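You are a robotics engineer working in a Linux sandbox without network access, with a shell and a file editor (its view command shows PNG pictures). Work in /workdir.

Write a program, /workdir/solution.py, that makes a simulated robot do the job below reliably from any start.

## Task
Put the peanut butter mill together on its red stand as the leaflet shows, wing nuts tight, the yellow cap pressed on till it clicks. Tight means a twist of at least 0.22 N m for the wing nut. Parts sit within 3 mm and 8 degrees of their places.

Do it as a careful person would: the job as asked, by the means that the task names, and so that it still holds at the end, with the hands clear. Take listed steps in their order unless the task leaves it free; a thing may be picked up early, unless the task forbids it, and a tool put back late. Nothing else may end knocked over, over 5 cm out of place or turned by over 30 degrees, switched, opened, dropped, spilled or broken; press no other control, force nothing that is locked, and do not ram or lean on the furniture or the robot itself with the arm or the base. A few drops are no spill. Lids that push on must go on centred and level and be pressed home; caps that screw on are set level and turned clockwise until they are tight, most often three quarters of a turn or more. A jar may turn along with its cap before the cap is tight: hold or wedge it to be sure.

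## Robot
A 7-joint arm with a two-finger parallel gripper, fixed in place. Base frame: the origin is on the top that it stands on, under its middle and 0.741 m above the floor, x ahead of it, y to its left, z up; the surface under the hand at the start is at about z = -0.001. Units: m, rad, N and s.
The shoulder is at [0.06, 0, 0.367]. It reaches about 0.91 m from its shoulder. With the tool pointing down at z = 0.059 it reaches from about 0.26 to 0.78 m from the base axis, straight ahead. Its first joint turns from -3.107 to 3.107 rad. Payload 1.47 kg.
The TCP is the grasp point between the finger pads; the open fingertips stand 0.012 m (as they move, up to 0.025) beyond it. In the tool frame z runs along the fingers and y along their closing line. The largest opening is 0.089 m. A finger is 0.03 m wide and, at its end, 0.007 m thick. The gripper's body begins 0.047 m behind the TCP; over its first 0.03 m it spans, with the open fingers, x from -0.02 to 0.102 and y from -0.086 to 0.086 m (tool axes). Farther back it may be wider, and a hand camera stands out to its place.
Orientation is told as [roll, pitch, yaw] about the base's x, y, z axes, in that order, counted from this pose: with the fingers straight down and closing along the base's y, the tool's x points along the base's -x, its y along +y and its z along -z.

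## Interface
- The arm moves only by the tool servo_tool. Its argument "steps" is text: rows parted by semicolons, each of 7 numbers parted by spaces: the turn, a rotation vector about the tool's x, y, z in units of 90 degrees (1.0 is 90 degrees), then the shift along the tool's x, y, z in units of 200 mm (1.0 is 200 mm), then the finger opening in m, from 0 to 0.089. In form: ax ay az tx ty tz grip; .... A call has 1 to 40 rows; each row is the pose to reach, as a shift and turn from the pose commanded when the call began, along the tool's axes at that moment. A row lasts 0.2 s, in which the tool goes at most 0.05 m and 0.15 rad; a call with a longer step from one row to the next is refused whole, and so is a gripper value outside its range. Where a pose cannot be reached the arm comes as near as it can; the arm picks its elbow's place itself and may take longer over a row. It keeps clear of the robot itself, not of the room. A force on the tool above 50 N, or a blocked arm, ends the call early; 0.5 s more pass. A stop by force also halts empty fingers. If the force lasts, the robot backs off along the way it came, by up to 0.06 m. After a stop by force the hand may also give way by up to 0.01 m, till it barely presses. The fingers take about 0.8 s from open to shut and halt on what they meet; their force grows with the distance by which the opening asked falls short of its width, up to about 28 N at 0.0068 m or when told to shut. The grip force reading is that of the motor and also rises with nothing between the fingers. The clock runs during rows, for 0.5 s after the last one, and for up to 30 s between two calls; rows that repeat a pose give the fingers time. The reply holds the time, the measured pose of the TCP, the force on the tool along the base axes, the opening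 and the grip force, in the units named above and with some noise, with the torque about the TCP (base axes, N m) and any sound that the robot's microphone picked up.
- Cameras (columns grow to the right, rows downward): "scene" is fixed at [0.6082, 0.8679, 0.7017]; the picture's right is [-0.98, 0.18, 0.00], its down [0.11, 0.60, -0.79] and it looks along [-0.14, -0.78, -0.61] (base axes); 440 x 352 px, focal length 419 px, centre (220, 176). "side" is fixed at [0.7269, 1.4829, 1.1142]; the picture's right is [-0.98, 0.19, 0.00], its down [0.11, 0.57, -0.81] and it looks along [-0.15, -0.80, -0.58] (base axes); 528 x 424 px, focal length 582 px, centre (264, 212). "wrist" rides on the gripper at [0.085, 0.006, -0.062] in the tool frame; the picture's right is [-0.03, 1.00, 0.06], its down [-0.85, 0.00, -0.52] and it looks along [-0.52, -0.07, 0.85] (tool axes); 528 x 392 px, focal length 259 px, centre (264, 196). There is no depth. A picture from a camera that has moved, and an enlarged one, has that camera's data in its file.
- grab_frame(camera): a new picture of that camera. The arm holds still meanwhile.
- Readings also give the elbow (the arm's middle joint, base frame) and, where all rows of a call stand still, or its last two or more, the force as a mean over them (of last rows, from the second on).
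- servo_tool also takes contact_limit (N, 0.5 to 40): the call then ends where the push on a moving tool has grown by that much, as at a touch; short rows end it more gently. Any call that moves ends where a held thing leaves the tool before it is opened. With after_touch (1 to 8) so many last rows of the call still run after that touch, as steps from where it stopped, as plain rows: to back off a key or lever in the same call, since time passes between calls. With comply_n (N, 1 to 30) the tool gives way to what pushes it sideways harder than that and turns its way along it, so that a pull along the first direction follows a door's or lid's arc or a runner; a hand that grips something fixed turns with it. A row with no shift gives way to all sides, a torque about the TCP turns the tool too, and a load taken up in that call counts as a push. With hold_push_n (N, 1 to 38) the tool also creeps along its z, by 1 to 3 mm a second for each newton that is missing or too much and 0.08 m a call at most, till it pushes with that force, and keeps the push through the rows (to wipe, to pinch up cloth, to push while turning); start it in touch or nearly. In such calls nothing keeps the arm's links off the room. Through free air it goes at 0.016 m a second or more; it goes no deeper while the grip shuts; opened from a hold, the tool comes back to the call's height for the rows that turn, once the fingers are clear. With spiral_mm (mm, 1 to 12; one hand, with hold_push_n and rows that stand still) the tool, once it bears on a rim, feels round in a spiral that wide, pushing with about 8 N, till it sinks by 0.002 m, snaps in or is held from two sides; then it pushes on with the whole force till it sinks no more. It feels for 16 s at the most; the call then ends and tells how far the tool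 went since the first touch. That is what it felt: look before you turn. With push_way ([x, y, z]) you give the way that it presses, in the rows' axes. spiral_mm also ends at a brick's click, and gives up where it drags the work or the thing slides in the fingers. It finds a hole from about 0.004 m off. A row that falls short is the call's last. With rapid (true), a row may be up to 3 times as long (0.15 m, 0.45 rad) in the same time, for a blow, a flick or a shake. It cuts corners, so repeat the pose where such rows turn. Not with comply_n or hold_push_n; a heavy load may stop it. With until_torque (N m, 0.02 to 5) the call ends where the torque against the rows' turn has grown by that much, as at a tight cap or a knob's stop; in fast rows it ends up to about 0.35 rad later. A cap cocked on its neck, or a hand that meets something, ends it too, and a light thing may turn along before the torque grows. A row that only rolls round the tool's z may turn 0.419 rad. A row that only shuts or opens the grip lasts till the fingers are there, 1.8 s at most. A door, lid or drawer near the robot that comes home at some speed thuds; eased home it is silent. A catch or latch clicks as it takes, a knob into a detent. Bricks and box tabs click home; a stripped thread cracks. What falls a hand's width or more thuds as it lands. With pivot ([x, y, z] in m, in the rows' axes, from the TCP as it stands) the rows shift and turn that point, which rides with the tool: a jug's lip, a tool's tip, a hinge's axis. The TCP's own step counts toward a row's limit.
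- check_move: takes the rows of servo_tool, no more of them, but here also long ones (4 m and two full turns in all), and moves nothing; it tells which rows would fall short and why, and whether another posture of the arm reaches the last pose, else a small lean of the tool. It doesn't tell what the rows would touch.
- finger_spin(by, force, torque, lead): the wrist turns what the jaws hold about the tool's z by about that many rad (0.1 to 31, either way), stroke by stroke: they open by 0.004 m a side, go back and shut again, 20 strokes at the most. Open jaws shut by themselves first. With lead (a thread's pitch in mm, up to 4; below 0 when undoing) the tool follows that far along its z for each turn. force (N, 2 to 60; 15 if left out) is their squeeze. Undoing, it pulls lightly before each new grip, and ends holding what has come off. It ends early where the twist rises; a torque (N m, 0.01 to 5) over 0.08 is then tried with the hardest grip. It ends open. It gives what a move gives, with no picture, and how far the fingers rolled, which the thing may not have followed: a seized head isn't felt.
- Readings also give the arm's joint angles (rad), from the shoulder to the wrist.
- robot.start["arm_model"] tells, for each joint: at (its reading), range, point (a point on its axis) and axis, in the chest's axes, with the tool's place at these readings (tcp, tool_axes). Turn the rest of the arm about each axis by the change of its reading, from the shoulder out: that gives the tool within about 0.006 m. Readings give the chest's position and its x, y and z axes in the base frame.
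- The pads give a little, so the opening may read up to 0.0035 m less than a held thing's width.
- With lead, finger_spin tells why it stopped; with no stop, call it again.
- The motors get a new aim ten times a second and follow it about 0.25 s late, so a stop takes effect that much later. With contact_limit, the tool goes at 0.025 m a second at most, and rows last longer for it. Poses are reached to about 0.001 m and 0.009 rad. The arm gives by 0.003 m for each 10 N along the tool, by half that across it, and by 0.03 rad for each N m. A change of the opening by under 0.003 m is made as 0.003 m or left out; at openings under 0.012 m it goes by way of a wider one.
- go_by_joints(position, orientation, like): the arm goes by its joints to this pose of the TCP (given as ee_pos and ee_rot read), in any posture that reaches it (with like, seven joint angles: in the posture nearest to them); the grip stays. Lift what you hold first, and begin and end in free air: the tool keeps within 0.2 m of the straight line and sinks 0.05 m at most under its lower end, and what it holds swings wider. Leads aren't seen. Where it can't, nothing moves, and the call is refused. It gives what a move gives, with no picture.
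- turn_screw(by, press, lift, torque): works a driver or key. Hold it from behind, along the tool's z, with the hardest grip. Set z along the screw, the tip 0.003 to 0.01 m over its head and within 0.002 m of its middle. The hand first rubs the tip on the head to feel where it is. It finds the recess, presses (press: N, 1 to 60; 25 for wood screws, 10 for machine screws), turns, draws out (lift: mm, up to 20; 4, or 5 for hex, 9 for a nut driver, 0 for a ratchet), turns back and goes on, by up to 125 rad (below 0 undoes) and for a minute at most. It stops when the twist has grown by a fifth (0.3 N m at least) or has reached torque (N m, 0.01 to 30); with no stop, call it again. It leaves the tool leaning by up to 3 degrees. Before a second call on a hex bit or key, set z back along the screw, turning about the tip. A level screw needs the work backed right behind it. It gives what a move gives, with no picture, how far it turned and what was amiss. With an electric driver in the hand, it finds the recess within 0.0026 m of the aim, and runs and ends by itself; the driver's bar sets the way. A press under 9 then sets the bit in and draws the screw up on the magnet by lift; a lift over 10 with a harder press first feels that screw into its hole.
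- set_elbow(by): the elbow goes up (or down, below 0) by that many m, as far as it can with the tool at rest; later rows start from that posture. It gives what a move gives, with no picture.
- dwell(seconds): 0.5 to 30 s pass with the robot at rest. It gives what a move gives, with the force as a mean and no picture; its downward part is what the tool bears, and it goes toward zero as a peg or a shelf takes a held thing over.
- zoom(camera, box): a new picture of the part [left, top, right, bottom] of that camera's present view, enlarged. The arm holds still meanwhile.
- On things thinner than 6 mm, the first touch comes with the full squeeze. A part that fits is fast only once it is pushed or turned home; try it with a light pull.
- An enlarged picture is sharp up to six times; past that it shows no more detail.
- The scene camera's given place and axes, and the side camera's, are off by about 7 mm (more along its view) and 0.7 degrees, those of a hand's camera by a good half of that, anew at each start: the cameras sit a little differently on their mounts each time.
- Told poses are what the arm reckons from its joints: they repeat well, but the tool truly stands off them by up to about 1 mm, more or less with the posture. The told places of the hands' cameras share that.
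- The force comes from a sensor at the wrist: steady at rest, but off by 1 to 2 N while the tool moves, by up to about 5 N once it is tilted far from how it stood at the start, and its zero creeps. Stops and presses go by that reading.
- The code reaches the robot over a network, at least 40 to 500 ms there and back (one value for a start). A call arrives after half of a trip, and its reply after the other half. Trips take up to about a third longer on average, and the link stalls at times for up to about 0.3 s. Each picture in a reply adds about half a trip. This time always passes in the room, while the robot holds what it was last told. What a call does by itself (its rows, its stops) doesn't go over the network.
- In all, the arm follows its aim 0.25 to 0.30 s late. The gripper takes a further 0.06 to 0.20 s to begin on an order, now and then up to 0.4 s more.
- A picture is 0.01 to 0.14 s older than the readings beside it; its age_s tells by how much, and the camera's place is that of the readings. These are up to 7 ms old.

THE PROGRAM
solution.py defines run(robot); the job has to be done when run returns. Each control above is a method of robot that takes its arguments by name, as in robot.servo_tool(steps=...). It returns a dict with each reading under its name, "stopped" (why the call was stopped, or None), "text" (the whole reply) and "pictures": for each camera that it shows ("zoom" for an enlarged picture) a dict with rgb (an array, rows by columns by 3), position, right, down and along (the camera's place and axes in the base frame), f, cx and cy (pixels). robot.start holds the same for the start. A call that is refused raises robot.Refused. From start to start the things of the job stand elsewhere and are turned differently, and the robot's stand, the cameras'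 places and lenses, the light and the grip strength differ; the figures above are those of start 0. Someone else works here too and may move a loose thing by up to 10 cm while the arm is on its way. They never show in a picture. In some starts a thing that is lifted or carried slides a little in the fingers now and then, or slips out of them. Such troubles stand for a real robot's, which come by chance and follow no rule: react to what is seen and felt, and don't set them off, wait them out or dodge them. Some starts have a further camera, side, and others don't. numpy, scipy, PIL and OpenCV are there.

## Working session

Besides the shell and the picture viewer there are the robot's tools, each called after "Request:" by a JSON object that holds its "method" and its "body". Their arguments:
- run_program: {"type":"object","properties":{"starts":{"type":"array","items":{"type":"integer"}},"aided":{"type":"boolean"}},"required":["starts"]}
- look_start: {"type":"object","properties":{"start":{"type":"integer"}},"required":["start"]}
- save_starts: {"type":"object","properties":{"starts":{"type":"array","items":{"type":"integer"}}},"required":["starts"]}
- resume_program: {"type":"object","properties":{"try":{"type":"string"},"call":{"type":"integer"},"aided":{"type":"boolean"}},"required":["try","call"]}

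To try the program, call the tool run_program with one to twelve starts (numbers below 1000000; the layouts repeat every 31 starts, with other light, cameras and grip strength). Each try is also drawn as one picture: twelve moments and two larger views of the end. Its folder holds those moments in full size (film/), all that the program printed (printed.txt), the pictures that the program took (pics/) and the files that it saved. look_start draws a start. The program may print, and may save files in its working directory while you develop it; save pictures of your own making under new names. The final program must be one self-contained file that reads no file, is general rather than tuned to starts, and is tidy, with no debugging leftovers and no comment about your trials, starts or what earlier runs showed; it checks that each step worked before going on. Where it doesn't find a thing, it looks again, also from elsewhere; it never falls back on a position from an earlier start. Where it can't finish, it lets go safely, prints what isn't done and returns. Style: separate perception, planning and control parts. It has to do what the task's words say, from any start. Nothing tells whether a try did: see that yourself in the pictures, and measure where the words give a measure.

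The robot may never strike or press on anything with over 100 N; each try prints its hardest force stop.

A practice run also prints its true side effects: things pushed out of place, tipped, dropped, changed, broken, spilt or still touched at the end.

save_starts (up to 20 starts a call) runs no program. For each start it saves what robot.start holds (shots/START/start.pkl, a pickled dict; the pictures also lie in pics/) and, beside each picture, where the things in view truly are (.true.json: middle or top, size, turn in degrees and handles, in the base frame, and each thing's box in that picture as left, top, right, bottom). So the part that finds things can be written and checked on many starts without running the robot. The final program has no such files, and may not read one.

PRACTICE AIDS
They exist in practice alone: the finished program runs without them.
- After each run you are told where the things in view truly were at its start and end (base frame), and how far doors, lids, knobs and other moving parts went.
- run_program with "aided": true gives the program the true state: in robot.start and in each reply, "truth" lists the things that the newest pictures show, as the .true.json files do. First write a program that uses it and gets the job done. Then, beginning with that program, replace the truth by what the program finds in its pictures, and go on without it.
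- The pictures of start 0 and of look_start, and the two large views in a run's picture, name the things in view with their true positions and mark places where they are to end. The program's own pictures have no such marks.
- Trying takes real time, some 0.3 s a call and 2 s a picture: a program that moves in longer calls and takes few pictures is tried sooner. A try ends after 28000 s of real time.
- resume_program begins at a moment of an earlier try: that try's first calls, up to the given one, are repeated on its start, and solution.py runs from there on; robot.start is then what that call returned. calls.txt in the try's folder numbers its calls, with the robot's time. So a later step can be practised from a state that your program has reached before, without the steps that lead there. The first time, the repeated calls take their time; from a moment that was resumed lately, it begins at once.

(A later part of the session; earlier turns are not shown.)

```bash
cd /workdir && cat src/50_plan.py src/52_grasp.py
```

```text
# =============================================================================
# Planning: the arm's reach, the hand's room, routes and grasps
# =============================================================================

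class ArmModel:
    """Forward and inverse kinematics from the model that the robot tells."""

    def __init__(self, start):
        model = start["arm_model"]
        chest = Pose(np.array(start["chest position"]),
                     turn(turn_vector(np.array(start["chest axes"]).T)))
        self.home = np.array(model["at"])
        self.low, self.high = np.array(model["range"]).T + [[0.06], [-0.06]]
        self.low[3] = 0.52
        self.low[6] += 0.12
        self.high[6] -= 0.12
        self.points = chest.apply(np.array(model["point"]))
        self.axes = unit(np.array(model["axis"]) @ chest.R.T)
        self.tool = chest @ Pose(np.array(model["tcp"]),
                                 turn(turn_vector(np.array(model["tool_axes"]).T)))
        self.shoulder = self.points[0]

    def forward(self, joints):
        """The tool's pose, and a point on each joint's axis and that axis."""
        link, points, axes = Pose(), [], []
        for point, axis, angle in zip(self.points, self.axes, joints - self.home):
            points.append(link.apply(point))
            axes.append(link.R @ axis)
            rotation = turn(axis * angle)
            link = link @ Pose(point - rotation @ point, rotation)
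        return link @ self.tool, np.array(points), np.array(axes)

    def bearing(self, point):
        return heading(point - self.shoulder)

    def span(self, point):
        return norm((point - self.shoulder)[..., :2])

    def awkwardness(self, joints):
        """Grows from 0 to 1 as a joint nears its limit or the wrist straightens."""
        slack = min((joints - self.low).min(), (self.high - joints).min(), abs(joints[5]))
        return max(0.0, 1 - slack / 0.3)

    def solve(self, pose, seed=None):
        """Joint angles for the pose, with the elbow up and little twist in the arm, or None."""
        wrist = pose.p - 0.25 * pose.R[:, 2]
        if norm(wrist - self.shoulder) > 0.725:
            return None
        bearing = self.bearing(wrist)
        joints = np.array([bearing, 0.2, 0, 1.8, 0, 0.9, wrap(bearing - heading(pose.R[:, 1]) - np.pi / 2)]
                          if seed is None else seed, float)
        twist = np.array([0, 0, 1.0, 0, 0.6, 0, 0])
        for round_ in range(40):
            tool, points, axes = self.forward(joints)
            error = np.r_[pose.p - tool.p, 0.3 * cv2.Rodrigues(pose.R @ tool.R.T)[0].ravel()]
            if round_ > 8 * (seed is None) and np.abs(error).max() < 1e-4:
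                break
            rates = np.vstack([np.cross(axes, tool.p - points).T, 0.3 * axes.T])
            ease = -0.7 * twist * joints * (round_ < 8)
            step = ease + rates.T @ np.linalg.solve(rates @ rates.T + 1e-5 * np.eye(6), error - rates @ ease)
            joints += step / max(1.0, np.abs(step).max() / 0.4)
        else:
            return None
        if seed is None:
            joints[6] = wrap(joints[6])
        return joints if self.allows(joints, points) else None

    def allows(self, joints, points):
        return ((joints > self.low) & (joints < self.high)).all() and norm((points[3] - CAMERA_POST)[:2]) > 0.11


PAD_HALF = 16 * MM
FULL_OPENING = 89 * MM


def fingertip(opening):
    """How far the fingertips stand beyond the TCP."""
    return np.interp(opening / MM, (0, 10, 20, 30, 40, 55, 70, 89),
                     (24.4, 25.2, 25.4, 25.1, 24.2, 22.1, 18.7, 12.1)) * MM


@lru_cache(maxsize=None)
def finger_boxes(opening_mm):
    """The fingers and their links as boxes in the tool frame (mm)."""
    y, tip = opening_mm / 2, fingertip(opening_mm * MM) / MM
    one = [(-16, 16, y, y + 7.5, tip - 41, tip), (-9, 9, y + 7, y + 15, tip - 45, tip - 8),
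           (-14.5, 14.5, min(y + 4, 22), y + 19, -50, tip - 40), (-7, 7, y + 17, y + 35, -70, tip - 46),
           (-7, 7, y + 30, min(y + 52, 87), -95, tip - 58)]
    return np.array(one + [(x0, x1, -y1, -y0, z0, z1) for x0, x1, y0, y1, z0, z1 in one])


@lru_cache(maxsize=None)
def finger_shape(opening_mm):
    return Shape(*(box(*b, step=20) for b in finger_boxes(opening_mm)), box(-26, 26, -53, 53, -90, -47, step=20))


class Room:
    """Tells how much room the hand, the arm and a held thing have among some bodies."""

    def __init__(self, bodies, table_z, camera):
        self.points = np.vstack([b.skin for b in bodies])
        self.tree = cKDTree(self.points)
        self.table_z = table_z
        x, y, z = camera.apply(-16 * MM * Z) / MM
        self.bulk = np.array([(-26, 26, -53, 53, -85, -47), (-37, 37, -53, 53, -150, -85),
                              (-58, -33, -18, 18, -121, -82), (30, x, y - 12, y + 12, -130, z - 5),
                              (x - 19, x + 19, y - 17, y + 17, z - 19, z + 19), (-44, 44, -58, 58, -300, -150)])

    def for_hand(self, tool, opening, enough=0.03):
        """The least gap round the hand; its bulk counts as a little bigger."""
        fingers = finger_boxes(round(opening / MM))
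        boxes = np.vstack([fingers, self.bulk]) * MM
        spare = np.r_[np.zeros(len(fingers)), np.full(len(self.bulk), 3 * MM)]
        middles, halves = (boxes[:, ::2] + boxes[:, 1::2]) / 2, (boxes[:, 1::2] - boxes[:, ::2]) / 2
        centres = tool.apply(middles)
        over_table = centres[:, 2] - halves @ np.abs(tool.R[2]) - self.table_z
        if over_table.min() < 0:
            return over_table.min()
        gap = min(enough, (over_table - spare)[len(fingers):].min())
        nearest = self.tree.query(centres, distance_upper_bound=0.25)[0] - norm(halves) - spare
        for k in np.argsort(nearest):
            if nearest[k] > gap or gap < 0:
                break
            near = self.tree.query_ball_point(centres[k], norm(halves[k]) + gap + spare[k] + 1e-6)
            out = np.abs(tool.local(self.points[near]) - middles[k]) - halves[k]
            gap = min(gap, (norm(np.maximum(out, 0)) + np.minimum(out.max(1), 0)).min() - spare[k])
        return gap

    def for_points(self, points, enough=0.03):
        return min(enough, self.tree.query(points, distance_upper_bound=enough)[0].min())

    def for_arm(self, joint_points, enough=0.03):
        thickness = 0.075
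        return self.for_points(np.linspace(joint_points[3], joint_points[5], 8), enough + thickness) - thickness


def even_legs(model, a, b, tipping, depth=4):
    """Postures from a on to b between which the tool does not dip, nor tip by more than that; or None."""
    first, last = model.forward(a)[0], model.forward(b)[0]

    def evened(share):
        tool = model.forward(a + share * (b - a))[0]
        up = unit(first.R[2] + share * (last.R[2] - first.R[2]))
        height = max(tool.p[2], first.p[2] + share * (last.p[2] - first.p[2]))
        pose = Pose(np.r_[tool.p[:2], height], between(tool.R @ up, Z) @ tool.R)
        return pose, max(np.divide(tool.apart(pose), (0.04, tipping)))

    if max(evened(share)[1] for share in (0.25, 0.5, 0.75)) < 1:
        return [b]
    halfway = model.solve(evened(0.5)[0], (a + b) / 2) if depth else None
    before = halfway is not None and even_legs(model, a, halfway, tipping, depth - 1)
    after = before and even_legs(model, halfway, b, tipping, depth - 1)
    return before + after if after else None


def plan_route(model, room, start, goal, opening, load=None):
    """Postures that lead from start to goal in straight joint moves through free air, or None.

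    The load is a held body, placed in the tool frame; it is kept as steady as the way allows.
    """
    def gap(joints):
        tool, points, _ = model.forward(joints)
        gaps = [room.for_hand(tool, opening), room.for_arm(points),
                tool.apply(fingertip(opening) * Z)[2] - room.table_z]
        if load is not None:
            skin = tool.apply(load.skin[::5])
            gaps += [room.for_points(skin), skin[:, 2].min() - room.table_z]
        return min(gaps)

    def detours(joints):
        tool = model.forward(joints)[0]
        inner = model.shoulder + 0.42 * towards(model.bearing(tool.p))
        places = [np.r_[(tool.p + inner)[:2] / 2, 0.33], np.r_[inner[:2], 0.47], tool.p + 0.1 * Z, tool.p + 0.22 * Z,
                  *(tool.p + 0.06 * Z + 0.06 * towards(circle(6)))]
        options = (model.solve(Pose(place, tool.R), joints) for place in places)
        return [option for option in options if option is not None and gap(option) > 0.01]

    def length(a, b):
        return np.abs(b - a) @ [0.6, 0.6, 0.4, 0.5, 0.25, 0.3, 0.15]

    @lru_cache(maxsize=None)
    def free_legs(a, b, tipping, margin):
        legs = even_legs(model, nodes[a], nodes[b], tipping) or []
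        postures = [p + share * (q - p) for p, q in zip([nodes[a], *legs], legs)
                    for share in spaced(length(p, q), 0.035, 2)]
        for k in np.argsort(np.arange(len(postures)) % 4):
            need = min(margin, 0.7 * gaps[a] + 0.002 * k, 0.7 * gaps[b] + 0.002 * (len(postures) - 1 - k))
            if gap(postures[k]) < need:
                return []
        return legs

    nodes = np.array([start, goal, *detours(start), *detours(goal)])
    gaps = [gap(node) for node in nodes]
    for tipping, margin in ((0.12, 0.025), (0.12, 0.012), (0.3, 0.012), (3, 0.006)):
        costs = 0.2 + length(nodes[:, None], nodes)
        while (onward := dijkstra(costs, indices=1, return_predecessors=True)[1])[0] >= 0:
            node, route = 0, []
            while node != 1 and (legs := free_legs(node, onward[node], tipping if load else 3, margin)):
                node, route = onward[node], route + legs
            if node == 1:
                return route
            costs[node, onward[node]] = costs[onward[node], node] = np.inf
    return None


@dataclass(frozen=True)
class Step:
    """A step of the leaflet, in the stand's axes (mm).

    The part goes down at x; its foot first meets the mill at the height entry and ends at seat.
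    """
    kind: Kind
    entry: float
    seat: float
    x: float = 0.0


SPINDLE_TOP, STUD_TOP = 207.4, 136.0
STEPS = (Step(BUSH, 66, 44.3), Step(RING, 75, 75), Step(SPINDLE, 83, 47),
         Step(PLATE, SPINDLE_TOP, 88), Step(WORM, SPINDLE_TOP, 109.2),
         Step(SPACER, STUD_TOP, 80, -STUD_X), Step(SPACER, STUD_TOP, 80, STUD_X),
         Step(UPPER, SPINDLE_TOP, 97.9),
         Step(SPRING, STUD_TOP, 106.8, -STUD_X), Step(SPRING, STUD_TOP, 106.8, STUD_X),
         Step(NUT, STUD_TOP, 131.2, -STUD_X), Step(NUT, STUD_TOP, 131.2, STUD_X),
         Step(HOPPER, SPINDLE_TOP, 112.3), Step(CRANK, SPINDLE_TOP, 175.2), Step(CAP, SPINDLE_TOP, 195.2))

PAD_SPOTS = np.array(list(itertools.product(np.arange(-14, 14.5), [0], -np.arange(2, 32, 0.4)))) * MM


@dataclass(frozen=True)
class Grip:
    """A way to take a part (mm): the pads lie on two lines along its axis, from low to top.

    The lines are centred on x, in the part's axes, but for ahead (towards the camera's side)
    and aside. The camera's side faces any of the yaws. The pads stay above floor. With a lean
    outside leans, the grip only serves to move the part about on the table. A rough grip takes
    the part as a lump on the table, whichever way it lies, and may turn it.
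    """
    width: float
    low: float
    top: float
    floor: float = None
    x: float = 0.0
    ahead: float = 0.0
    aside: float = 0.0
    yaws: tuple = tuple(circle(24))
    leans: tuple = (-0.25, 0.85)
    rough: bool = False
    cost: float = 0.0

    def hold(self, body, yaw, axes, table_z):
        """The tool's best pose with these axes, and how firmly it holds (up to 1)."""
        across = towards(yaw + np.pi / 2)
        middle = self.x * X + self.aside * across + self.ahead * towards(yaw)
        lines = np.array([[body.point(*(middle + side * across + z * Z))
                           for z in self.top + spaced(6, 1) * (self.low - self.top)]
                          for side in (-self.width / 2, self.width / 2)])
        lines[..., 2] = np.maximum(lines[..., 2], table_z + 3.5 * MM)
        tips = lines[:, 0].mean(0) - PAD_SPOTS @ axes.T
        corners = tips[:, None] + PAD_HALF * np.outer((-1, 1), axes[:, 0])
        clear = (corners[..., 2] > table_z + 1.5 * MM).all(1)
        if axes[:, 2] @ body.pose.R[:, 2] < -0.3:
            clear &= (body.pose.local(corners)[..., 2] > (self.floor or self.low) * body.scale * MM).all(1)
        on_pads = (lines - tips[:, None, None]) @ axes
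        inside = np.minimum(PAD_HALF - np.abs(on_pads[..., 0]), -on_pads[..., 2])
        firmness = np.clip(inside / (3 * MM), 0, 1).mean(2).min(1) * clear
        best = (firmness - 8 * np.abs(on_pads[..., 0].mean((1, 2))) + 2 * PAD_SPOTS[:, 2]
                + 20 * np.minimum(inside, 6 * MM).mean((1, 2))).argmax()
        return Pose(tips[best] - fingertip(self.width * body.scale * MM) * axes[:, 2], axes), firmness[best]


ACROSS, NO_LEAN = (np.pi / 2, -np.pi / 2), (9, 9)
GRIPS = {
    BUSH: [Grip(32, 23.4, 30.7), Grip(32, 21.7, 30.7, floor=2, leans=NO_LEAN)],
    RING: [Grip(32, 1.5, 8)],
    SPINDLE: [Grip(12, 105, 130, floor=95, yaws=tuple(circle(6) + HEX / 2), leans=(-0.5, 1.2)),
              Grip(12, 70, 90, floor=60, yaws=ACROSS, leans=(0.6, 1.3), cost=1.5)],
    PLATE: [Grip(28, 10.5, 21.2)],
    WORM: [Grip(21, 46, 66, floor=42)],
    SPACER: [Grip(18, 6, 17.9, floor=3, ahead=7), Grip(18, 6, 17.9, floor=2)],
    UPPER: [Grip(52, 11, 25.4)],
    SPRING: [Grip(15.7, 3, 15.7, floor=2)],
    NUT: [Grip(38, 12.6, 20.3, floor=-12, yaws=ACROSS, leans=(-1.4, 1.6)),
          Grip(38, 5, 10, floor=1.5, leans=NO_LEAN, rough=True, cost=2.0)],
    HOPPER: [Grip(5.3, 48.5, 59, aside=side * 47.35) for side in (-1, 1)],
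    CRANK: [Grip(14.6, 1.5, 7, x=38, yaws=(np.pi,)), Grip(25, 8.5, 20, cost=1.0),
            Grip(23.6, 25, 52, floor=10, x=103, leans=NO_LEAN, cost=2.0)],
    CAP: [Grip(22.9, 3, 13)],
}
LEANS = (0, 0.2, -0.2, 0.4, -0.4, 0.55, -0.55, 0.67, 0.8, 0.95, 1.1)


def holds(part, table_z):
    """The ways to hold a resting part: grip, lean against its axis, tool pose and cost."""
    for grip in GRIPS[part.kind]:
        body = part.body.at(Pose(np.r_[part.body.middle[:2], table_z])) if grip.rough else part.body
        for yaw, lean in itertools.product(grip.yaws, LEANS):
            axes = leaning(body.pose.yaw + yaw, lean)
            own = body.pose.R.T @ axes
            if abs(own[2, 1]) < 0.1:
                tool, firmness = grip.hold(body, yaw, axes, table_z)
                if firmness > 0.15:
                    yield grip, np.arctan2(own[2, 0], -own[2, 2]), tool, grip.cost + 2 * (1 - firmness)


@dataclass
class Access:
    """The tool's poses from a grasp up into free air, and the opening that there is room for."""
    path: list
    opening: float
    cost: float


@dataclass
class Transfer:
    """How a part is taken, and put where the goal is."""
    grip: Grip
    source: Access
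    target: Access
    goal: Body
    cost: float


class Planner:
    """Chooses grasps and places for the parts of a scene."""

    def __init__(self, model, scene, camera):
        self.model, self.scene, self.camera = model, scene, camera

    def room(self, *but):
        return Room(self.scene.bodies(*but) + [self.scene.wall], self.scene.table_z, self.camera)

    def strain(self, tool):
        """A cost for how far the wrist leans and turns."""
        twist = wrap(heading(tool.R[:, 0]) - self.model.bearing(tool.p))
        return 0.6 * abs(tool.R[2, 0]) - 0.2 * tool.R[2, 0] + 0.02 * twist ** 2

    def access(self, room, body, tool, openings, rises):
        """The best way to a grasp on the body, which first has to rise by any of the rises; or None."""
        itself = Room([body], -1.0, self.camera)
        joints = self.model.solve(tool) if room.for_hand(tool, openings[-1], 1 * MM) > 0.8 * MM else None
        if joints is None or room.for_arm(self.model.forward(joints)[1]) < 0.01:
            return None
        back, found = -tool.R[:, 2], []
        ways = (0.06 * Z, 0.02 * Z + 0.08 * back, 0.09 * unit(back * [1, 1, 0.15]))
        for rank, (rise, way) in enumerate(itertools.product(rises, ways)):
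            path = [tool, tool.shifted(rise * Z), tool.shifted(rise * Z + way)]
            postures = [self.model.solve(pose) for pose in path[1:]]
            if any(q is None or np.abs(q - joints).max() > 1.0 for q in postures):
                continue
            if min(room.for_points(body.skin[::3] + rise * Z + share * way, 4 * MM) for share in spaced(8, 1)) < 3 * MM:
                continue
            cost = 0.1 * rank + 0.5 * max(self.model.awkwardness(q) for q in (joints, *postures))
            poses = [tool] + [a.blend(b, share) for a, b in zip(path, path[1:])
                              for share in spaced(norm(b.p - a.p), 0.014)]
            for narrower, opening in enumerate(openings):
                gap = min(room.for_hand(pose, opening, 6 * MM) for pose in poses)
                if gap > 1.2 * MM and min(itself.for_hand(pose, opening, 1 * MM) for pose in poses) > 0.5 * MM:
                    found.append(Access(path, opening, cost + 0.4 * narrower + 1.5 * (1 - gap / (6 * MM)) ** 2))
                    if gap > 5 * MM:
                        return min(found, key=lambda access: access.cost)
        return min(found, key=lambda access: access.cost, default=None)

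    def transfer(self, part, goals, rise=0.016, fitting=False):
        """The best transfer of a part to any of the goals (bodies), or None."""
        room, lifts = self.room(part), self.lifts(part)
        known, options, best = {}, [], None

        def access(body, tool, grip, spares, rises):
            key = (*np.round(np.r_[tool.p, tool.R.ravel()], 4), grip, spares)
            if key not in known:
                known[key] = self.access(room, body, tool, (grip.width * body.scale + np.array(spares)) * MM, rises)
            return known[key]

        for grip, lean, tool, cost in holds(part, self.scene.table_z):
            if not fitting or grip.leans[0] <= lean <= grip.leans[1]:
                hold, cost = part.body.pose.inverse() @ tool, cost + self.strain(tool)
                options += [(cost + self.strain(end), grip, tool, end, goal)
                            for goal in goals for end in [goal.pose @ hold] if end.R[2, 2] < 0.05]
        for cost, grip, tool, end, goal in sorted(options, key=lambda option: option[0]):
            if best and cost > best.cost - 0.1:
                break
            source = access(part.body, tool, grip, (16, 7), lifts)
            if source and not (best and cost + source.cost > best.cost - 0.1):
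                target = access(goal, end, grip, (7,), (rise,))
                if target and (not best or cost + source.cost + target.cost < best.cost):
                    best = Transfer(grip, source, target, goal, cost + source.cost + target.cost)
        return best

    def lifts(self, part):
        """By how much a part may rise before it moves aside: enough to come off what it is threaded on."""
        stand, foot = self.scene.stand, part.body.pose.p
        for step in STEPS:
            mouth = stand.point(step.x, 0, step.entry)
            if step.kind is part.kind and norm((mouth - foot)[:2]) < 0.015:
                return (max(mouth[2] - foot[2], 0) + 0.01,)
        return (0.045,) if part.kind is SPINDLE and part.body.pose.tilt < 0.3 else (0.01, 0.003)

    def seat(self, step):
        """The step's part as it sits in the end."""
        stand, spindle = self.scene.stand, self.scene.of_kind(SPINDLE)[0].body
        yaw = stand.pose.yaw
        if step.kind in (PLATE, WORM, CRANK):
            yaw += wrap(spindle.pose.yaw - yaw, HEX)
        return Body(step.kind.shape, Pose(stand.point(step.x, 0, step.seat), turn(Z * yaw)), stand.scale)

    def to_seat(self, part, step):
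        seat = self.seat(step)
        count = round(2 * np.pi / step.kind.period) if step.kind.period and step.kind is not NUT else 24
        goals = [seat.at(seat.pose.turned(Z * yaw)) for yaw in circle(count)]
        return self.transfer(part, goals, ((step.entry - step.seat) * seat.scale + 16) * MM, fitting=True)

    def free_spots(self, part):
        """Roomy places on the table within easy reach, the best first."""
        scene = self.scene
        chart = Chart(scene.stand.pose.p, 0.45, 0.015)
        places = chart.points(np.dstack(np.meshgrid(*[np.arange(chart.count)] * 2)))
        things = np.vstack([body.skin[::4, :2] for body in scene.bodies(part)])
        sides = unit(np.roll(scene.corners, -1, 0) - scene.corners)
        inward = np.cross(Z, sides) * np.sign(np.cross(sides[0], sides[1])[2])
        inside = ((places[..., None, :] - scene.corners) * inward).sum(-1).min(-1)
        merit = (np.minimum(cKDTree(things).query(places[..., :2])[0], 0.13)
                 - 0.2 * np.abs(self.model.span(places) - 0.47) - 0.05 * norm(places - part.body.middle))
        usable = ((inside > 0.12) & (np.abs(self.model.span(places) - 0.47) < 0.17)
                  & (scene.wall.pose.local(places)[..., 1] < -0.08))
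        return list(itertools.islice(chart.peaks(np.where(usable, merit, -1), 0.08, -0.5), 4))

    def to_table(self, part):
        """A transfer that leaves the part more upright, or else where it is easier to take."""
        tilt = np.arctan2(*part.body.pose.R[2, 1:])
        spots, room = self.free_spots(part), self.room(part)

        def resting(spot, angle):
            return [part.kind.resting(spot, turn(Z * yaw) @ turn(X * angle), part.body.scale) for yaw in circle(24)]

        def is_handy(body):
            """Whether the hand gets at the top of a lying body."""
            axes = leaning(heading(-body.pose.R[:, 2]), max(LEANS))
            tool = Pose(np.r_[body.middle[:2], self.scene.table_z + 0.017] - 0.025 * axes[:, 2], axes)
            access = self.access(room, body.at(body.pose.shifted(Z)), tool, [0.06], [0.01])
            return access and access.cost + self.strain(tool) < 0.8

        for angle in sorted(a for a in np.radians(part.kind.tilts) if abs(a) < abs(tilt) - 0.3 and part.kind is not NUT):
            for spot in spots:
                plan = self.transfer(part, resting(spot, angle))
                if plan:
                    return plan
        for spot in spots:
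            plan = self.transfer(part, [b for b in resting(spot, tilt) if abs(np.sin(tilt)) < 0.3 or is_handy(b)])
            if plan:
                return plan
        return None

    def from_above(self, part, tips, yaws):
        """The best way for shut, upright fingers to that point on a fitted part, or None."""
        room = self.room(part)
        tools = [Pose(tips + fingertip(0) * Z, leaning(yaw)) for yaw in yaws]
        ways = [self.access(room, part.body.at(part.body.pose.shifted(Z)), tool, [0.0], [0.008]) for tool in tools]
        return min(filter(None, ways), key=lambda way: way.cost + self.strain(way.path[0]), default=None)
```

```bash
cd /workdir && cat src/60_control.py src/62_eye.py src/64_scout.py
```

```text
# =============================================================================
# Control
# =============================================================================

class Setback(Exception):
    """A step did not work out; it may be tried again."""


class Arm:
    """Moves the arm and keeps track of its readings and of the pose last commanded."""

    def __init__(self, robot):
        self.robot = robot
        self.model = ArmModel(robot.start)
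        self.opening = min(robot.start["grip_width"], FULL_OPENING)
        self.clicks = 0
        self.read(robot.start)
        self.aim = self.tool

    def read(self, reply):
        self.tool = Pose(np.array(reply["ee_pos"]),
                         Rotation.from_euler("xyz", reply["ee_rot"]).as_matrix() @ TOOL_DOWN)
        self.joints = np.array(reply["joint angles"])
        self.force = np.array(reply.get("mean force", reply["ft_force"]))
        self.torque = np.array(reply["moment"])
        self.width = reply["grip_width"]
        self.clicks += "click" in reply["text"]
        self.stopped = reply["stopped"] or ("out of reach" if "out of reach" in reply["text"] else None)

    @property
    def is_holding(self):
        return self.width > self.opening + 2 * MM

    def rows(self, poses, openings=None):
        rows = []
        for pose, opening in zip(poses, openings or itertools.repeat(self.opening)):
            step = self.aim.inverse() @ pose
            numbers = (*turn_vector(step.R) / (np.pi / 2), *step.p / 0.2, min(opening, 0.0888))
            rows.append(" ".join(f"{n:.6f}" for n in numbers))
        return "; ".join(rows)

    def follow(self, poses, openings=None, **options):
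        """One servo call through these poses; tells whether it ran to its end."""
        begin, end = self.aim, poses[-1]
        self.read(self.robot.servo_tool(steps=self.rows(poses, openings), **options))
        way = end.p - begin.p
        if "hold_push_n" in options or "comply_n" in options:
            self.aim = self.tool
        elif not self.stopped:
            self.aim = end
        elif "on the row's line" in self.stopped and begin.apart(end)[1] < 0.02:
            self.aim = begin.blend(end, (self.tool.p - begin.p) @ way / max(way @ way, 1e-12))
        else:
            self.aim = self.tool
        return not self.stopped

    def line(self, *corners, step=0.03):
        """Poses in short steps from the present aim through the corners."""
        poses = []
        for a, b in zip((self.aim, *corners), corners):
            distance, angle = a.apart(b)
            count = int(np.clip(np.ceil(max(distance / step, angle / 0.12)), 1, 36 // len(corners)))
            poses += [a.blend(b, (k + 1) / count) for k in range(count)]
        return poses

    def move(self, pose, step=0.03, rest=0, **options):
        return self.follow(self.line(pose, step=step) + [pose] * rest, **options)

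    def feel(self, pose, limit):
        """Moves slowly towards the pose; tells whether it got there without a touch."""
        return self.move(pose, 4 * MM, contact_limit=limit)

    def can_move(self, *poses):
        return "would fall short" not in self.robot.check_move(steps=self.rows(poses))["text"]

    def grip(self, opening):
        opening = float(np.clip(opening, 0, FULL_OPENING))
        if abs(opening - self.opening) > 1 * MM:
            self.opening = opening
            self.follow([self.aim] * 2)

    def swing_to(self, pose, joints, halvings=3):
        """Goes to a pose by the joints, in the given posture; in shorter legs if it is refused."""
        angles = Rotation.from_matrix(pose.R @ TOOL_DOWN).as_euler("xyz")
        try:
            self.read(self.robot.go_by_joints(position=pose.p.tolist(), orientation=angles.tolist(),
                                              like=joints.tolist()))
        except self.robot.Refused:
            halfway = (self.joints + joints) / 2
            if not halvings or np.abs(joints - halfway).max() < 0.1:
                return self.move(pose)
            return (self.swing_to(self.model.forward(halfway)[0], halfway, halvings - 1)
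                    and self.swing_to(pose, joints, halvings - 1))
        arrived = not self.stopped and self.tool.apart(pose)[0] < 5 * MM
        self.aim = pose if arrived else self.tool
        return arrived

    def travel(self, pose, room, load=None):
        """Goes to a pose through free air; tells whether it got there."""
        goal = self.model.solve(pose)
        route = goal is not None and plan_route(self.model, room, self.joints, goal, self.width, load)
        if not route:
            return False
        poses = [self.model.forward(joints)[0] for joints in route[:-1]] + [pose]
        return all(self.swing_to(*leg) for leg in zip(poses, route))


class Eye:
    """The wrist camera."""

    def __init__(self, robot, arm):
        self.robot, self.arm = robot, arm
        self.lens = View(robot.start["pictures"]["wrist"])
        self.told_mount = arm.tool.inverse() @ self.lens.told
        self.correction = Pose()

    @property
    def mount(self):
        return self.told_mount @ self.correction

    def enlarge(self, corner, size):
        box = [int(round(n)) for n in (*corner, *(corner + size))]
        return self.robot.zoom(camera="wrist", box=box)["pictures"]["zoom"]

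    def view(self, picture):
        view = View(picture, self.correction)
        view.hand = Body(finger_shape(round(self.arm.width / MM)), view.told @ self.told_mount.inverse())
        return view

    def wide(self):
        return self.view(self.robot.grab_frame(camera="wrist")["pictures"]["wrist"])

    def quarters(self):
        size = 0.55 * self.lens.size
        return [self.view(self.enlarge((self.lens.size - size) * corner, size))
                for corner in itertools.product((0, 1), repeat=2)]

    def close_up(self, points, margin):
        """An enlarged picture that holds these points, with a margin (a length) round them."""
        local = (self.arm.tool @ self.mount).local(np.atleast_2d(points))
        scale = self.lens.f / np.maximum(local[:, 2:], 0.02)
        low, high = ((local[:, :2] - margin) * scale).min(0), ((local[:, :2] + margin) * scale).max(0)
        finest = max(1 / 6, 0.16 * MM * scale.mean())
        size = self.lens.size * np.clip(((high - low) / self.lens.size).max(), finest, 1)
        corner = np.clip(self.lens.centre + (low + high - size) / 2, 0, self.lens.size - size)
        return self.view(self.enlarge(corner, size))


class Scout:
    """Takes the camera round the table."""

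    def __init__(self, arm, eye):
        self.arm, self.eye = arm, eye

    def sweep(self, angles):
        """The angles in the order that spares the wrist a long turn."""
        return angles[::-1] if self.arm.joints[6] < 0 else angles

    def pan(self, height):
        """Wide pictures all round the hand's place."""
        place, views = np.r_[self.arm.tool.p[:2], height], []
        for angle in self.sweep((-2.36, -0.79, 0.79, 2.36)):
            pose = Pose(place, leaning(self.arm.model.bearing(place) + angle))
            joints = self.arm.model.solve(pose)
            if joints is not None and self.arm.swing_to(pose, joints):
                views.append(self.eye.wide())
        return views

    def circle(self, middle, radius, height, angles, room):
        """Stops with the camera looking down from each of some places round the middle."""
        mount, bearing = self.eye.mount, self.arm.model.bearing(middle)
        down = np.arctan2(-mount.R[0, 2], mount.R[2, 2])
        self.arm.grip(FULL_OPENING)
        for angle in self.sweep(angles):
            place = middle + radius * towards(bearing + angle) + height * Z
            for share, lean in ((0.6, down), (0.3, down), (0.6, 0.25), (0.3, 0.25), (0.3, 0.8)):
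                axes = leaning(bearing + share * angle, lean)
                pose = Pose(place - axes @ mount.p, axes)
                if room.for_hand(pose, FULL_OPENING) > 0.025 and self.arm.travel(pose, room):
                    yield
                    break

    def fit_stand(self, stand, wides, close_ups, others, table_z=None):
        """Corrects the camera's mount in all these views, and the stand with it."""
        self.eye.correction, table_z = calibrate(wides, stand.pose.p, table_z)
        for view in (*close_ups, *others):
            view.pose = view.told @ self.eye.correction
        stand = stand.at(Pose(np.r_[stand.pose.p[:2], table_z], stand.pose.R))
        guesses = [replace(stand, scale=scale) for scale in np.arange(0.88, 1.07, 0.02)]
        stand = scan(guesses, close_ups, 0.015, 2 * MM)[0][1]
        return refine(stand, close_ups, reach=3 * MM, x=0.01, y=0.01, yaw=0.1, scale=0.05)

    def touch_bowl(self, stand, room):
        """The height of the bowl's floor, by touch."""
        arm, opening = self.arm, 0.03
        floor = stand.point(0, 0, BOWL_FLOOR) + fingertip(opening) * Z
        bearing = arm.model.bearing(floor)
        pose = Pose(floor, leaning(bearing + wrap(stand.pose.yaw + np.pi / 2 - bearing, np.pi)))
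        arm.grip(opening)
        if not (arm.travel(pose.shifted(0.11 * Z), room) and arm.move(pose.shifted(0.015 * Z))):
            raise Setback("the stand is out of reach")
        if arm.feel(pose.shifted(-0.015 * Z), 2.5):
            raise Setback("the stand's bowl is not where it was seen")
        height = arm.tool.p[2] - fingertip(arm.width)
        arm.move(pose.shifted(0.11 * Z))
        return height

    def survey(self):
        """Finds the stand, the leaflet and the parts, and corrects the camera's mount."""
        pan, stand = [], None
        for height in (0.42, 0.52, 0.33):
            if not stand:
                pan += self.pan(height)
                stand = find_stand(pan, self.arm.tool.p)
        if not stand:
            raise Setback("the red stand is not to be seen")
        behind = stand.pose @ Pose(0.3 * Y)
        room = Room([stand, Body(LEAFLET, behind), Body(WALL, behind), Body(ROBOT_BASE, Pose())],
                    stand.pose.p[2], self.eye.mount)
        wides, quarters, close_ups = [], [], []
        for _ in self.circle(stand.pose.p, 0.2, 0.56, (-2.6, -1.57, -0.52, 0.52, 1.57, 2.6), room):
            wides.append(self.eye.wide())
            quarters += self.eye.quarters()
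            close_ups.append(self.eye.close_up(stand.skin[::20], 0.008))
        if len(wides) < 2:
            raise Setback("the camera cannot be taken round the stand")
        stand = self.fit_stand(stand, pan + wides, close_ups, quarters)
        table_z = self.touch_bowl(stand, room) - BOWL_FLOOR * stand.scale * MM
        stand = self.fit_stand(stand, pan + wides, close_ups, quarters, table_z)
        scene = Scene(stand, find_leaflet(pan + wides, stand) or Body(LEAFLET, behind), wides)
        scene.identify(wides, quarters, stand.pose.p, 0.55, fallen=False)
        return scene

    def search(self, scene, part, room):
        """Looks for a missing part: round the place where it was lost, then all over the table."""
        rounds = [(place, 0.1, 0.4, (-2.1, 0, 2.1), 0.25) for place in part.lost_at[-1:]]
        rounds += [(scene.stand.pose.p, 0.25, 0.5, (-2.7, -1.8, -0.9, 0, 0.9, 1.8, 2.7), 0.65)]
        for place, radius, height, angles, half in rounds:
            wides, quarters = [], []
            span = np.clip(self.arm.model.span(place), 0.3, 0.6)
            middle = self.arm.model.shoulder + span * towards(self.arm.model.bearing(place))
            for _ in self.circle(np.r_[middle[:2], scene.table_z], radius, height, angles, room):
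                wides.append(self.eye.wide())
                quarters += self.eye.quarters()
            scene.review(quarters)
            for fallen in (False, True):
                scene.identify(wides, quarters, place, half, fallen)
                if part.body:
                    return
        raise Setback(f"the {part.kind.name} is not to be seen")
```

```bash
cd /workdir && cat src/66_fitter.py src/70_job.py; cat dev/e13.py dev/ck.py dev/build.sh dev/res.sh dev/o.sh
```

```text
class Hand:
    """Takes parts, carries them and sets them down."""

    def __init__(self, arm, eye, planner):
        self.arm, self.eye, self.planner, self.scene = arm, eye, planner, planner.scene
        self.part = self.plan = self.load = None

    @property
    def held(self):
        """The held part's body, where it is now."""
        return self.load.at(self.arm.tool @ self.load.pose)

    def check(self, arrived):
        if self.load and not self.arm.is_holding:
            raise Setback(f"the {self.part.kind.name} slipped out of the fingers")
        if not arrived:
            raise Setback("the arm did not get through")

    def go(self, pose):
        distance, angle = self.arm.aim.apart(pose)
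        if distance < 0.012 and angle < 0.06:
            self.check(self.arm.move(pose))
        else:
            self.check(self.arm.travel(pose, self.planner.room(self.part), self.load))

    def approach(self, part, make_plan):
        """Goes over the part and looks at it closely; gives the transfer that suits it, or None."""
        for _ in range(4):
            plan = make_plan()
            if not plan:
                return None
            self.arm.grip(plan.source.opening)
            self.go(plan.source.path[-1])
            before = part.body.pose
            if not self.scene.refit(part, self.eye.close_up(part.body.skin, 0.012)):
                raise Setback(f"the {part.kind.name} is not where it was")
            shift, angle = before.apart(part.body.pose)
            if shift < 4 * MM and angle < 0.05:
                change = part.body.pose @ before.inverse()
                plan.source.path = [change @ pose for pose in plan.source.path]
                return plan
        raise Setback(f"the {part.kind.name} does not keep still")

    def take(self, part, plan):
        arm, (grasp, risen, clear) = self.arm, plan.source.path
        near = risen.blend(clear, 0.25)
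        if not (arm.move(near) and arm.follow(arm.line(risen, grasp) + [grasp], contact_limit=5)):
            arm.follow(arm.line(near, clear))
            raise Setback(f"the fingers met something over the {part.kind.name}")
        arm.grip(plan.width - 8 * MM)
        if abs(arm.width - plan.width) > 4 * MM or not arm.is_holding:
            arm.grip(plan.source.opening)
            arm.follow(arm.line(risen, clear))
            raise Setback(f"the {part.kind.name} is not between the fingers")
        self.part, self.plan, self.load = part, plan, part.body.at(arm.tool.inverse() @ part.body.pose)
        self.check(arm.follow(arm.line(risen, clear, step=0.015)))

    def look(self):
        """Looks how the part lies between the fingers."""
        view = self.eye.close_up(self.held.skin, 0.01)
        body = locate_held(self.held, view, self.scene.bodies(self.part))
        if body:
            self.load = body.at(self.arm.tool.inverse() @ body.pose)

    def bring(self, access):
        """Takes the held part to just over where it goes."""
        _, hover, clear = access.path
        self.go(clear)
        self.check(self.arm.move(hover, rest=2))
        self.look()

    def aim_for(self, goal):
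        """The pose to command so that the held part is at the goal (a pose)."""
        pose, period = self.held.pose, self.part.kind.period
        rotation = between(pose.R[:, 2], goal.R[:, 2])
        if period and self.part.kind is not NUT:
            twist = turn_vector(goal.R @ (rotation @ pose.R).T) @ goal.R[:, 2]
            rotation = turn(goal.R[:, 2] * wrap(twist, period)) @ rotation
        axes = rotation @ self.arm.tool.R
        return Pose(goal.p - axes @ self.load.pose.p, axes)

    def release(self, access):
        """Opens, and leaves by the way of that access."""
        arm, (contact, risen, clear) = self.arm, access.path
        self.part.body = self.held
        self.part = self.load = None
        arm.grip(access.opening)
        up = Pose(np.r_[arm.aim.p[:2], max(risen.p[2], arm.aim.p[2])], arm.aim.R)
        self.check(arm.follow(arm.line(up, up.shifted(clear.p - risen.p))))

    def set_down(self, access, goal):
        """Puts the held part on the table, as the goal lies."""
        self.bring(access)
        aim = self.aim_for(goal.pose)
        self.check(self.arm.move(Pose(np.r_[aim.p[:2], self.arm.aim.p[2]], aim.R), rest=1))
        self.arm.feel(aim.shifted(-5 * MM * Z), 2.5)
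        self.check(True)
        self.release(access)

    def recover(self):
        """Gets the hand free after a setback; a part that it still holds goes back to where it lay."""
        if self.load and self.arm.is_holding:
            self.rise()
            self.set_down(self.plan.source, self.part.body)
        elif self.load:
            self.part.body = self.held
            self.scene.forget(self.part)
            self.part = self.load = None
        self.rise()

    def rise(self):
        """Goes straight up until there is room round the hand and what it holds."""
        arm, room = self.arm, self.planner.room(self.part)
        for height in np.arange(0, 0.2, 0.01):
            pose = arm.aim.shifted(height * Z)
            points = pose.apply(self.load.skin if self.load else fingertip(arm.width) * Z[None])
            if min(room.for_hand(pose, arm.width), room.for_points(points), points[:, 2].min() - room.table_z) > 0.015:
                break
        if height:
            arm.move(pose, 0.01, contact_limit=20)


PROBES = [np.array(probe) for probe in (
    (1, 0), (-1, 0), (0, 1), (0, -1), (1, 1), (-1, -1), (1, -1), (-1, 1), (2, 0), (-2, 0), (0, 2), (0, -2))]
NUT_END, NUT_PITCH = 122.5, 1.25
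WING_OPENING = 14 * MM
TIGHT = 0.32


class Fitter:
    """Puts parts on the mill and makes them fast."""

    def __init__(self, hand):
        self.hand, self.arm, self.eye = hand, hand.arm, hand.eye
        self.planner, self.scene = hand.planner, hand.scene

    def find_mouth(self, step, goal):
        """The goal's pose, set over the hole, stud or spindle as the camera sees it from here."""
        stand, hand = self.scene.stand, self.hand
        host = self.scene.of_kind(SPINDLE)[0].body if step.entry == SPINDLE_TOP else stand
        view = self.eye.close_up(stand.point(step.x, 0, step.entry), 0.03)
        others = [body for body in self.scene.bodies(hand.part) if body is not host] + [hand.held]
        return goal.pose.shifted((host.pose.p - stand.pose.p) * [1, 1, 0] + locate_host(host, view, others))

    def lower(self, aim, limit):
        """Feels down to a little beyond the aim; gives the height over it at which the part bears."""
        self.arm.feel(aim.shifted(-6 * MM * Z), limit)
        self.hand.check(True)
        return self.arm.tool.p[2] - aim.p[2]

    def work_in(self, step, aim, seat):
        """Lowers the held part; where it bears too early it tries again a little to the side."""
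        arm = self.arm
        limit, slack = (2.5, 2.5 * MM) if step.kind is NUT else (5, 5 * MM)
        twists = (0.07, -0.07) if step.kind.period == HEX or step.kind is CRANK else \
            (0.015, -0.015) if step.kind is UPPER else ()
        gap = self.lower(aim, limit)
        while gap > slack:
            push = unit(arm.force[:2]) * (norm(arm.force[:2]) > 1.5)
            tries = [aim.shifted(np.r_[probe, 0] * MM) for probe in sorted(PROBES, key=lambda p: norm(p - push))]
            tries[1:1] = [aim.turned(Z * twist, seat.p) for twist in twists]
            for other in tries:
                lifted = other.shifted((gap + 2.5 * MM) * Z)
                self.hand.check(arm.follow([Pose(np.r_[arm.aim.p[:2], lifted.p[2]], arm.aim.R)] * 2 + [lifted] * 2))
                before, gap = gap, self.lower(other, limit)
                if gap < max(slack, before - 2 * MM):
                    aim = other
                    break
            else:
                return False
        return True

    def insert(self, step):
        """Puts the held part in its place, lets go, and looks whether it sits."""
        arm, hand, part, plan = self.arm, self.hand, self.hand.part, self.hand.plan
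        hand.bring(plan.target)
        seat = self.find_mouth(step, plan.goal)
        aim = hand.aim_for(seat)
        hand.check(arm.move(aim.shifted(((step.entry - step.seat) * self.scene.scale + 5) * MM * Z), rest=2))
        if not self.work_in(step, aim, seat):
            raise Setback(f"the {part.kind.name} does not go down to its seat")
        hand.release(plan.target)
        self.scene.spot_seated(part, plan.goal, [self.eye.close_up(plan.goal.skin, 0.01)])
        if not part.fitted:
            raise Setback(f"the {part.kind.name} is not seen in its seat")

    def tighten(self, nut):
        """Screws a wing nut down by half turns until it is tight."""
        arm, hand, stand = self.arm, self.hand, self.scene.stand
        last = arm.model.bearing(nut.body.pose.p) - np.pi / 2

        def on_wings(yaw, height):
            tips = stand.point(0, 0, max(height + 13, STUD_TOP + 1.5))[2]
            return Pose(np.r_[nut.body.pose.p[:2], tips + fingertip(4 * MM)], leaning(yaw))

        height = (nut.body.pose.p - stand.pose.p)[2] / stand.scale / MM
        arm.grip(WING_OPENING)
        now = last + (nut.body.pose.yaw - last) % np.pi
        hand.go(on_wings(now, height).shifted(0.07 * Z))
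        self.scene.spot_seated(nut, nut.body, [self.eye.close_up(nut.body.skin, 0.01)])
        if not nut.fitted:
            raise Setback("the wing nut is not on its stud")
        yaw = last + (nut.body.pose.yaw - last) % np.pi
        for _ in range(30):
            grasp = on_wings(yaw, height)
            over = grasp.shifted(0.013 * Z)
            back = [Pose(over.p, leaning(a)) for a in np.linspace(now, yaw, 9)]
            hand.check(arm.follow(arm.line(back[0]) + back[1:] + [over, grasp, grasp], contact_limit=6))
            arm.grip(0)
            if not 2 * MM < arm.width < 6 * MM:
                arm.grip(WING_OPENING)
                raise Setback("the wing nut's wings are not between the fingers")
            count = int((yaw - last) / (0.26 if height > NUT_END + 2 else 0.1)) + 1
            free = arm.follow([Pose(grasp.p, leaning(a)) for a in np.linspace(yaw, last, count + 1)[1:]], until_torque=0.1)
            if not free:
                for _ in range(20):
                    if abs(arm.torque[2]) > TIGHT:
                        break
                    arm.follow([arm.aim.turned(-Z * 0.03)] * 3)
            tight = abs(arm.torque[2]) > TIGHT
            height = max(NUT_END, height - NUT_PITCH * (yaw - last) / (2 * np.pi))
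            nut.body = nut.body.at(Pose(np.r_[nut.body.pose.p[:2], stand.point(0, 0, height)[2]], turn(Z * arm.tool.yaw)))
            arm.grip(WING_OPENING)
            if tight:
                hand.check(arm.move(arm.aim.shifted(0.09 * Z)))
                return
            now, yaw = last + np.pi / 2 + wrap(arm.aim.yaw - last - np.pi / 2), last + np.pi
        raise Setback("the wing nut does not get tight")

    def press(self, cap):
        """Presses on the cap with shut fingers until it clicks."""
        arm, hand, clicks = self.arm, self.hand, self.arm.clicks
        access = self.planner.from_above(cap, cap.body.point(0, 0, 16), circle(12))
        if not access:
            raise Setback("there is no room to press on the cap")
        top, risen, clear = access.path
        arm.grip(0)
        hand.go(clear)
        hand.check(arm.move(risen.shifted(6 * MM * Z), rest=1))
        arm.feel(top.shifted(-4 * MM * Z), 3)
        for push in (12, 20, 28, 34, 38, 38):
            if arm.clicks == clicks:
                arm.follow([arm.aim] * 8, hold_push_n=push)
        hand.check(arm.follow(arm.line(risen, clear)))
        if arm.clicks == clicks:
            raise Setback("the cap has not clicked")


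# =============================================================================
# The job
# =============================================================================

class Job:
    """Works through the leaflet's steps."""

    def __init__(self, robot):
        self.arm = Arm(robot)
        self.eye = Eye(robot, self.arm)
        self.scout = Scout(self.arm, self.eye)
        self.placed = {}

    def prepare(self):
        self.scene = self.scout.survey()
        self.planner = Planner(self.arm.model, self.scene, self.eye.mount)
        self.hand = Hand(self.arm, self.eye, self.planner)
        self.fitter = Fitter(self.hand)

    def place(self, step):
        """Brings a part to the step's seat, by way of the table if it needs another grip."""
        hand, planner = self.hand, self.planner
        part = min((p for p in self.scene.of_kind(step.kind) if not p.fitted), key=lambda p: not p.body)
        self.placed[step] = part
        if not part.body:
            self.scout.search(self.scene, part, planner.room())
        for _ in range(4):
            plan = hand.approach(part, lambda: planner.to_seat(part, step))
            if plan:
                hand.take(part, plan)
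                return self.fitter.insert(step)
            plan = hand.approach(part, lambda: planner.to_table(part))
            if not plan:
                break
            hand.take(part, plan)
            hand.set_down(plan.target, plan.goal)
        raise Setback(f"there is no way to take the {part.kind.name}")

    def do(self, step):
        if step not in self.placed or not self.placed[step].fitted:
            self.place(step)
        if step.kind is NUT:
            self.fitter.tighten(self.placed[step])
        if step.kind is CAP:
            self.fitter.press(self.placed[step])

    def persist(self, step):
        """Tries a step until it works; tells whether it did."""
        for attempt in range(6):
            try:
                if attempt:
                    self.hand.recover()
                self.do(step)
                return True
            except Setback as setback:
                print(f"Setback: {setback}.")
        return False


def run(robot):
    job = Job(robot)
    job.prepare()
    left = list(itertools.dropwhile(job.persist, STEPS))
    job.hand.recover()
    print("Not done: " + ", ".join(step.kind.name for step in left) if left else "The mill is put together.")
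def spy(robot, job):
    import builtins
    global print
    print = lambda *a, **k: builtins.print(*a, **k) if 'file' in k else (P('PRINT', *a), builtins.print(f'[{robot.n}]', *a))
    def wrap_(cls, name, after=None, before=None):
        f = getattr(cls, name) if cls else globals()[name]
        def g(*a, **k):
            s = before(*a, **k) if before else None
            r = f(*a, **k)
            if after:
                try: after(r, s, *a, **k)
                except Exception: P('SPYERR', traceback.format_exc()[-300:])
            return r
        setattr(cls, name, g) if cls else globals().__setitem__(name, g)
    def ck(name):
        pickle.dump(dumps(job.scene, job.arm, job.eye, call=robot.n, k=name), open(f'ck_{name}.pkl', 'wb'))
    def b_do(s, step):
        k = STEPS.index(step); P('=====', k, step.kind.name, 'call', robot.n)
        if not os.path.exists(f'ck_{k}.pkl'): robot.dwell(seconds=0.5); ck(k)
    wrap_(Job, 'do', before=b_do)
    def a_refit(r, b0, s, part, view):
        b = part.body or b0; P('refit', r, pdiff(b0.pose, b.pose), np.round(support(b, [view], s.bodies(part)), 2), true_of(robot, part.kind, b.middle))
        if not r: shot(robot, 'refit', [b], view)
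    wrap_(Scene, 'refit', a_refit, lambda s, part, view: part.body)
    def desc(t):
        f = lambda a: 'l%.2f y%d c%.1f' % (np.arctan2(a.path[0].R[2, 0], -a.path[0].R[2, 2]), np.degrees(wrap(heading(a.path[0].R[:, 1]) + np.pi / 2 - job.arm.model.bearing(a.path[0].p))), a.cost)
        return f'[{f(t.source)} > {f(t.target)} ={t.cost:.1f}] w{t.grip.width}'
    wrap_(Hand, 'take', before=lambda s, part, plan: P('take', desc(plan)))
    def a_held(r, _, body, view, others, *more):
        b = r or body; P('inhand', bool(r), pdiff(body.pose, b.pose, level_axes(view.hand.pose)), np.round(support(b, [view], others), 2), true_of(robot, job.hand.part.kind, b.middle)); shot(robot, 'held', [b], view, others)
        pickle.dump((robot.n, job.hand.part.kind.name, body.pose.p, body.pose.R, body.scale), open('held.pkl', 'ab'))
    wrap_(None, 'locate_held', a_held)
    def a_host(r, _, host, view, others):
        b = host.at(host.pose.shifted(r)); P('host', mm(r @ level_axes(view.hand.pose)), np.round(support(b, [view], others), 2)); shot(robot, 'host', [b], view, others)
    wrap_(None, 'locate_host', a_host)
    wrap_(Fitter, 'lower', lambda r, _, s, aim, *a: P('gap', mm(r), mm(s.arm.tool.p - aim.p)[:2], true_of(robot, s.hand.part.kind, s.hand.held.middle)))
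    def a_seated(r, _, s, part, seat, views):
        b = part.body or seat; P('seated', part.fitted, pdiff(seat.pose, b.pose), np.round(support(b, views, s.bodies(part)), 2), true_of(robot, part.kind, seat.middle)); shot(robot, 'after', [b], views[0], s.bodies(part))
    wrap_(Scene, 'spot_seated', a_seated)
    def report(*a, **k):
        for p in job.scene.parts if hasattr(job, 'scene') else ():
            if not p.body: P('MISSING', p.kind.name)
    def a_search(r, _, s, scene, part, *more): P('found', mm(part.body.middle), np.degrees(part.body.pose.tilt), true_of(robot, part.kind, part.body.middle)); report()
    wrap_(Scout, 'search', a_search, lambda *a: P('SEARCH'))
    wrap_(Job, 'prepare', lambda *a: (report(), P('scale', job.scene.scale, 'stand', mm(job.scene.stand.pose.p), np.degrees(job.scene.stand.pose.yaw))))
def main(robot):
    global Job
    if 'CK' in globals():
        job = Job.__new__(Job); job.scene, job.arm, job.eye = restore(robot, CK); job.scout = Scout(job.arm, job.eye); job.placed = {}
        job.scout.survey = lambda: job.scene
        keep = Job.persist; Job.persist = lambda s, step: STEPS.index(step) < CK['k'] or keep(s, step)
    else: job = Job(robot)
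    spy(robot, job); cls = Job; Job = lambda robot: job
    try: final_run(robot)
    finally:
        pickle.dump(dumps(job.scene, job.arm, job.eye, call=robot.n), open('ck_end.pkl', 'wb'))
import base64, zlib
def dumps(scene, arm, eye, **extra):
    B = lambda b: b and (b.pose.p, b.pose.R, b.scale)
    return dict(stand=B(scene.stand), leaflet=B(scene.fixed[1]), corners=scene.corners, parts=[(B(p.body), p.fitted) for p in scene.parts],
                corr=(eye.correction.p, eye.correction.R), mount=(eye.told_mount.p, eye.told_mount.R), lens=(eye.lens.f, eye.lens.centre, eye.lens.size),
                aim=(arm.aim.p, arm.aim.R), opening=arm.opening, model={k: (v.p, v.R) if isinstance(v, Pose) else v for k, v in vars(arm.model).items()}, **extra)
def checkpoint(robot, name, scene, arm, eye, **extra):
    robot.dwell(seconds=0.5)
    pickle.dump(dumps(scene, arm, eye, call=robot.n, **extra), open(f'ck_{name}.pkl', 'wb')); P('CK', name, robot.n)
def restore_scene(c):
    B = lambda s, b: b and Body(s, Pose(b[0], b[1]), b[2])
    global find_table_edge
    keep = find_table_edge; find_table_edge = lambda *a: c['corners']
    scene = Scene(B(STAND, c['stand']), B(LEAFLET, c['leaflet']), None); find_table_edge = keep
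    for p, (b, f) in zip(scene.parts, c['parts']): p.body, p.fitted = B(p.kind.shape, b), f
    model = ArmModel.__new__(ArmModel); vars(model).update(c['model']); model.tool = Pose(*model.tool)
    return scene, model, Pose(*c['mount']) @ Pose(*c['corr'])
def restore(robot, c):
    scene, model, _ = restore_scene(c)
    arm = Arm.__new__(Arm); arm.robot, arm.model, arm.opening, arm.aim = robot, model, c['opening'], Pose(*c['aim']); arm.clicks = 0; arm.read(robot.start)
    eye = Eye.__new__(Eye); eye.robot, eye.arm, eye.told_mount, eye.correction = robot, arm, Pose(*c['mount']), Pose(*c['corr'])
    eye.lens = View.__new__(View); eye.lens.f, eye.lens.centre, eye.lens.size = c['lens']
    robot.n = c['call']
    return scene, arm, eye
NAMES = {'brass bush':BUSH,'white thrust ring':RING,'mill spindle':SPINDLE,'toothed grinding plate':PLATE,'feed worm':WORM,'red upper plate':UPPER,'black spacer':SPACER,'blue spring':SPRING,'steel hopper':HOPPER,'mill crank':CRANK,'wing nut':NUT,'yellow end cap':CAP,'spindle block':BLOCK}
def true_of(robot, kind, near):
    tt = [t for t in robot.truth or () if NAMES.get(t['name']) is kind]
    if not tt: return None
    t = min(tt, key=lambda t: norm(t['centre'] - near))
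    return f"d{mm(t['centre'] - near)} yaw {t['yaw']} tilt {t['tilt']}"
def draw(bodies,v,zoom=2,crop=True,others=(),size=500,pad=10):
    im=cv2.resize(v.rgb[...,::-1],None,fx=zoom,fy=zoom,interpolation=cv2.INTER_CUBIC); allp=[]
    for b in bodies:
        l=outline(b,v,[o for o in [*bodies,*others] if o is not b]); Q=(l.pixels+.5)*zoom-.5; allp.append((v.project(b.skin)+.5)*zoom)
        for p in Q: cv2.circle(im,tuple(int(x) for x in np.round(p*16)),12,(0,255,0),-1,cv2.LINE_AA,4)
    if crop:
        Q=np.vstack(allp); c=(Q.min(0)+Q.max(0))/2; h=min(2000,(Q.max(0)-Q.min(0)).max()/2+pad)
        im=cv2.resize(cv2.getRectSubPix(im,(int(2*h),int(2*h)),tuple(map(float,np.clip(c,0,np.array(im.shape[1::-1])-1)))),(size,size))
    return im

def shot(robot, name, bodies, view, others=()):
    cv2.imwrite(f'o_{robot.n:04d}_{name.replace(" ", "_")}.jpg', draw(bodies, view, 1, False, others))
def pdiff(a, b, axes=np.eye(3)): return f'{mm((b.p - a.p) @ axes)} {np.round(np.degrees(turn_vector(b.R @ a.R.T) @ axes), 1)}'
#!/bin/bash
# build.sh            -> final solution.py ;  build.sh dev/x.py -> src + harness + x
cd /workdir
if [ $# = 0 ]; then cat src/*.py > solution.py; else cat src/*.py > solution.py; printf '\nfinal_run = globals().get("run")\n' >> solution.py; cat dev/harness.py "$@" >> solution.py; fi
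python3 -m py_compile solution.py && wc -l solution.py
#!/bin/bash
# res.sh runs/NNN_x/ck_name.pkl dev/x.py : build with an embedded checkpoint CK
cd /workdir
python3 -c "
import base64,pickle,sys
b=open('$1','rb').read(); print('CK = pickle.loads(base64.b64decode(%r))'%base64.b64encode(b)); print('call',pickle.loads(b)['call'],file=sys.stderr)" > /tmp/ck_embed.py
shift; dev/build.sh dev/ck.py /tmp/ck_embed.py "$@"
#!/bin/bash
# o.sh run [width]: compact log
grep -v '\] zoom\|\] grab' /workdir/runs/$1*/out.txt | sed 's/the force on the tool changed by as much as was asked.*/TOUCH/; s/np.float64(\([-0-9]*\.[0-9]\{1,2\}\)[0-9]*)/\1/g; s/  */ /g; s/\[ /[/g' | cut -c1-${2:-220}
```

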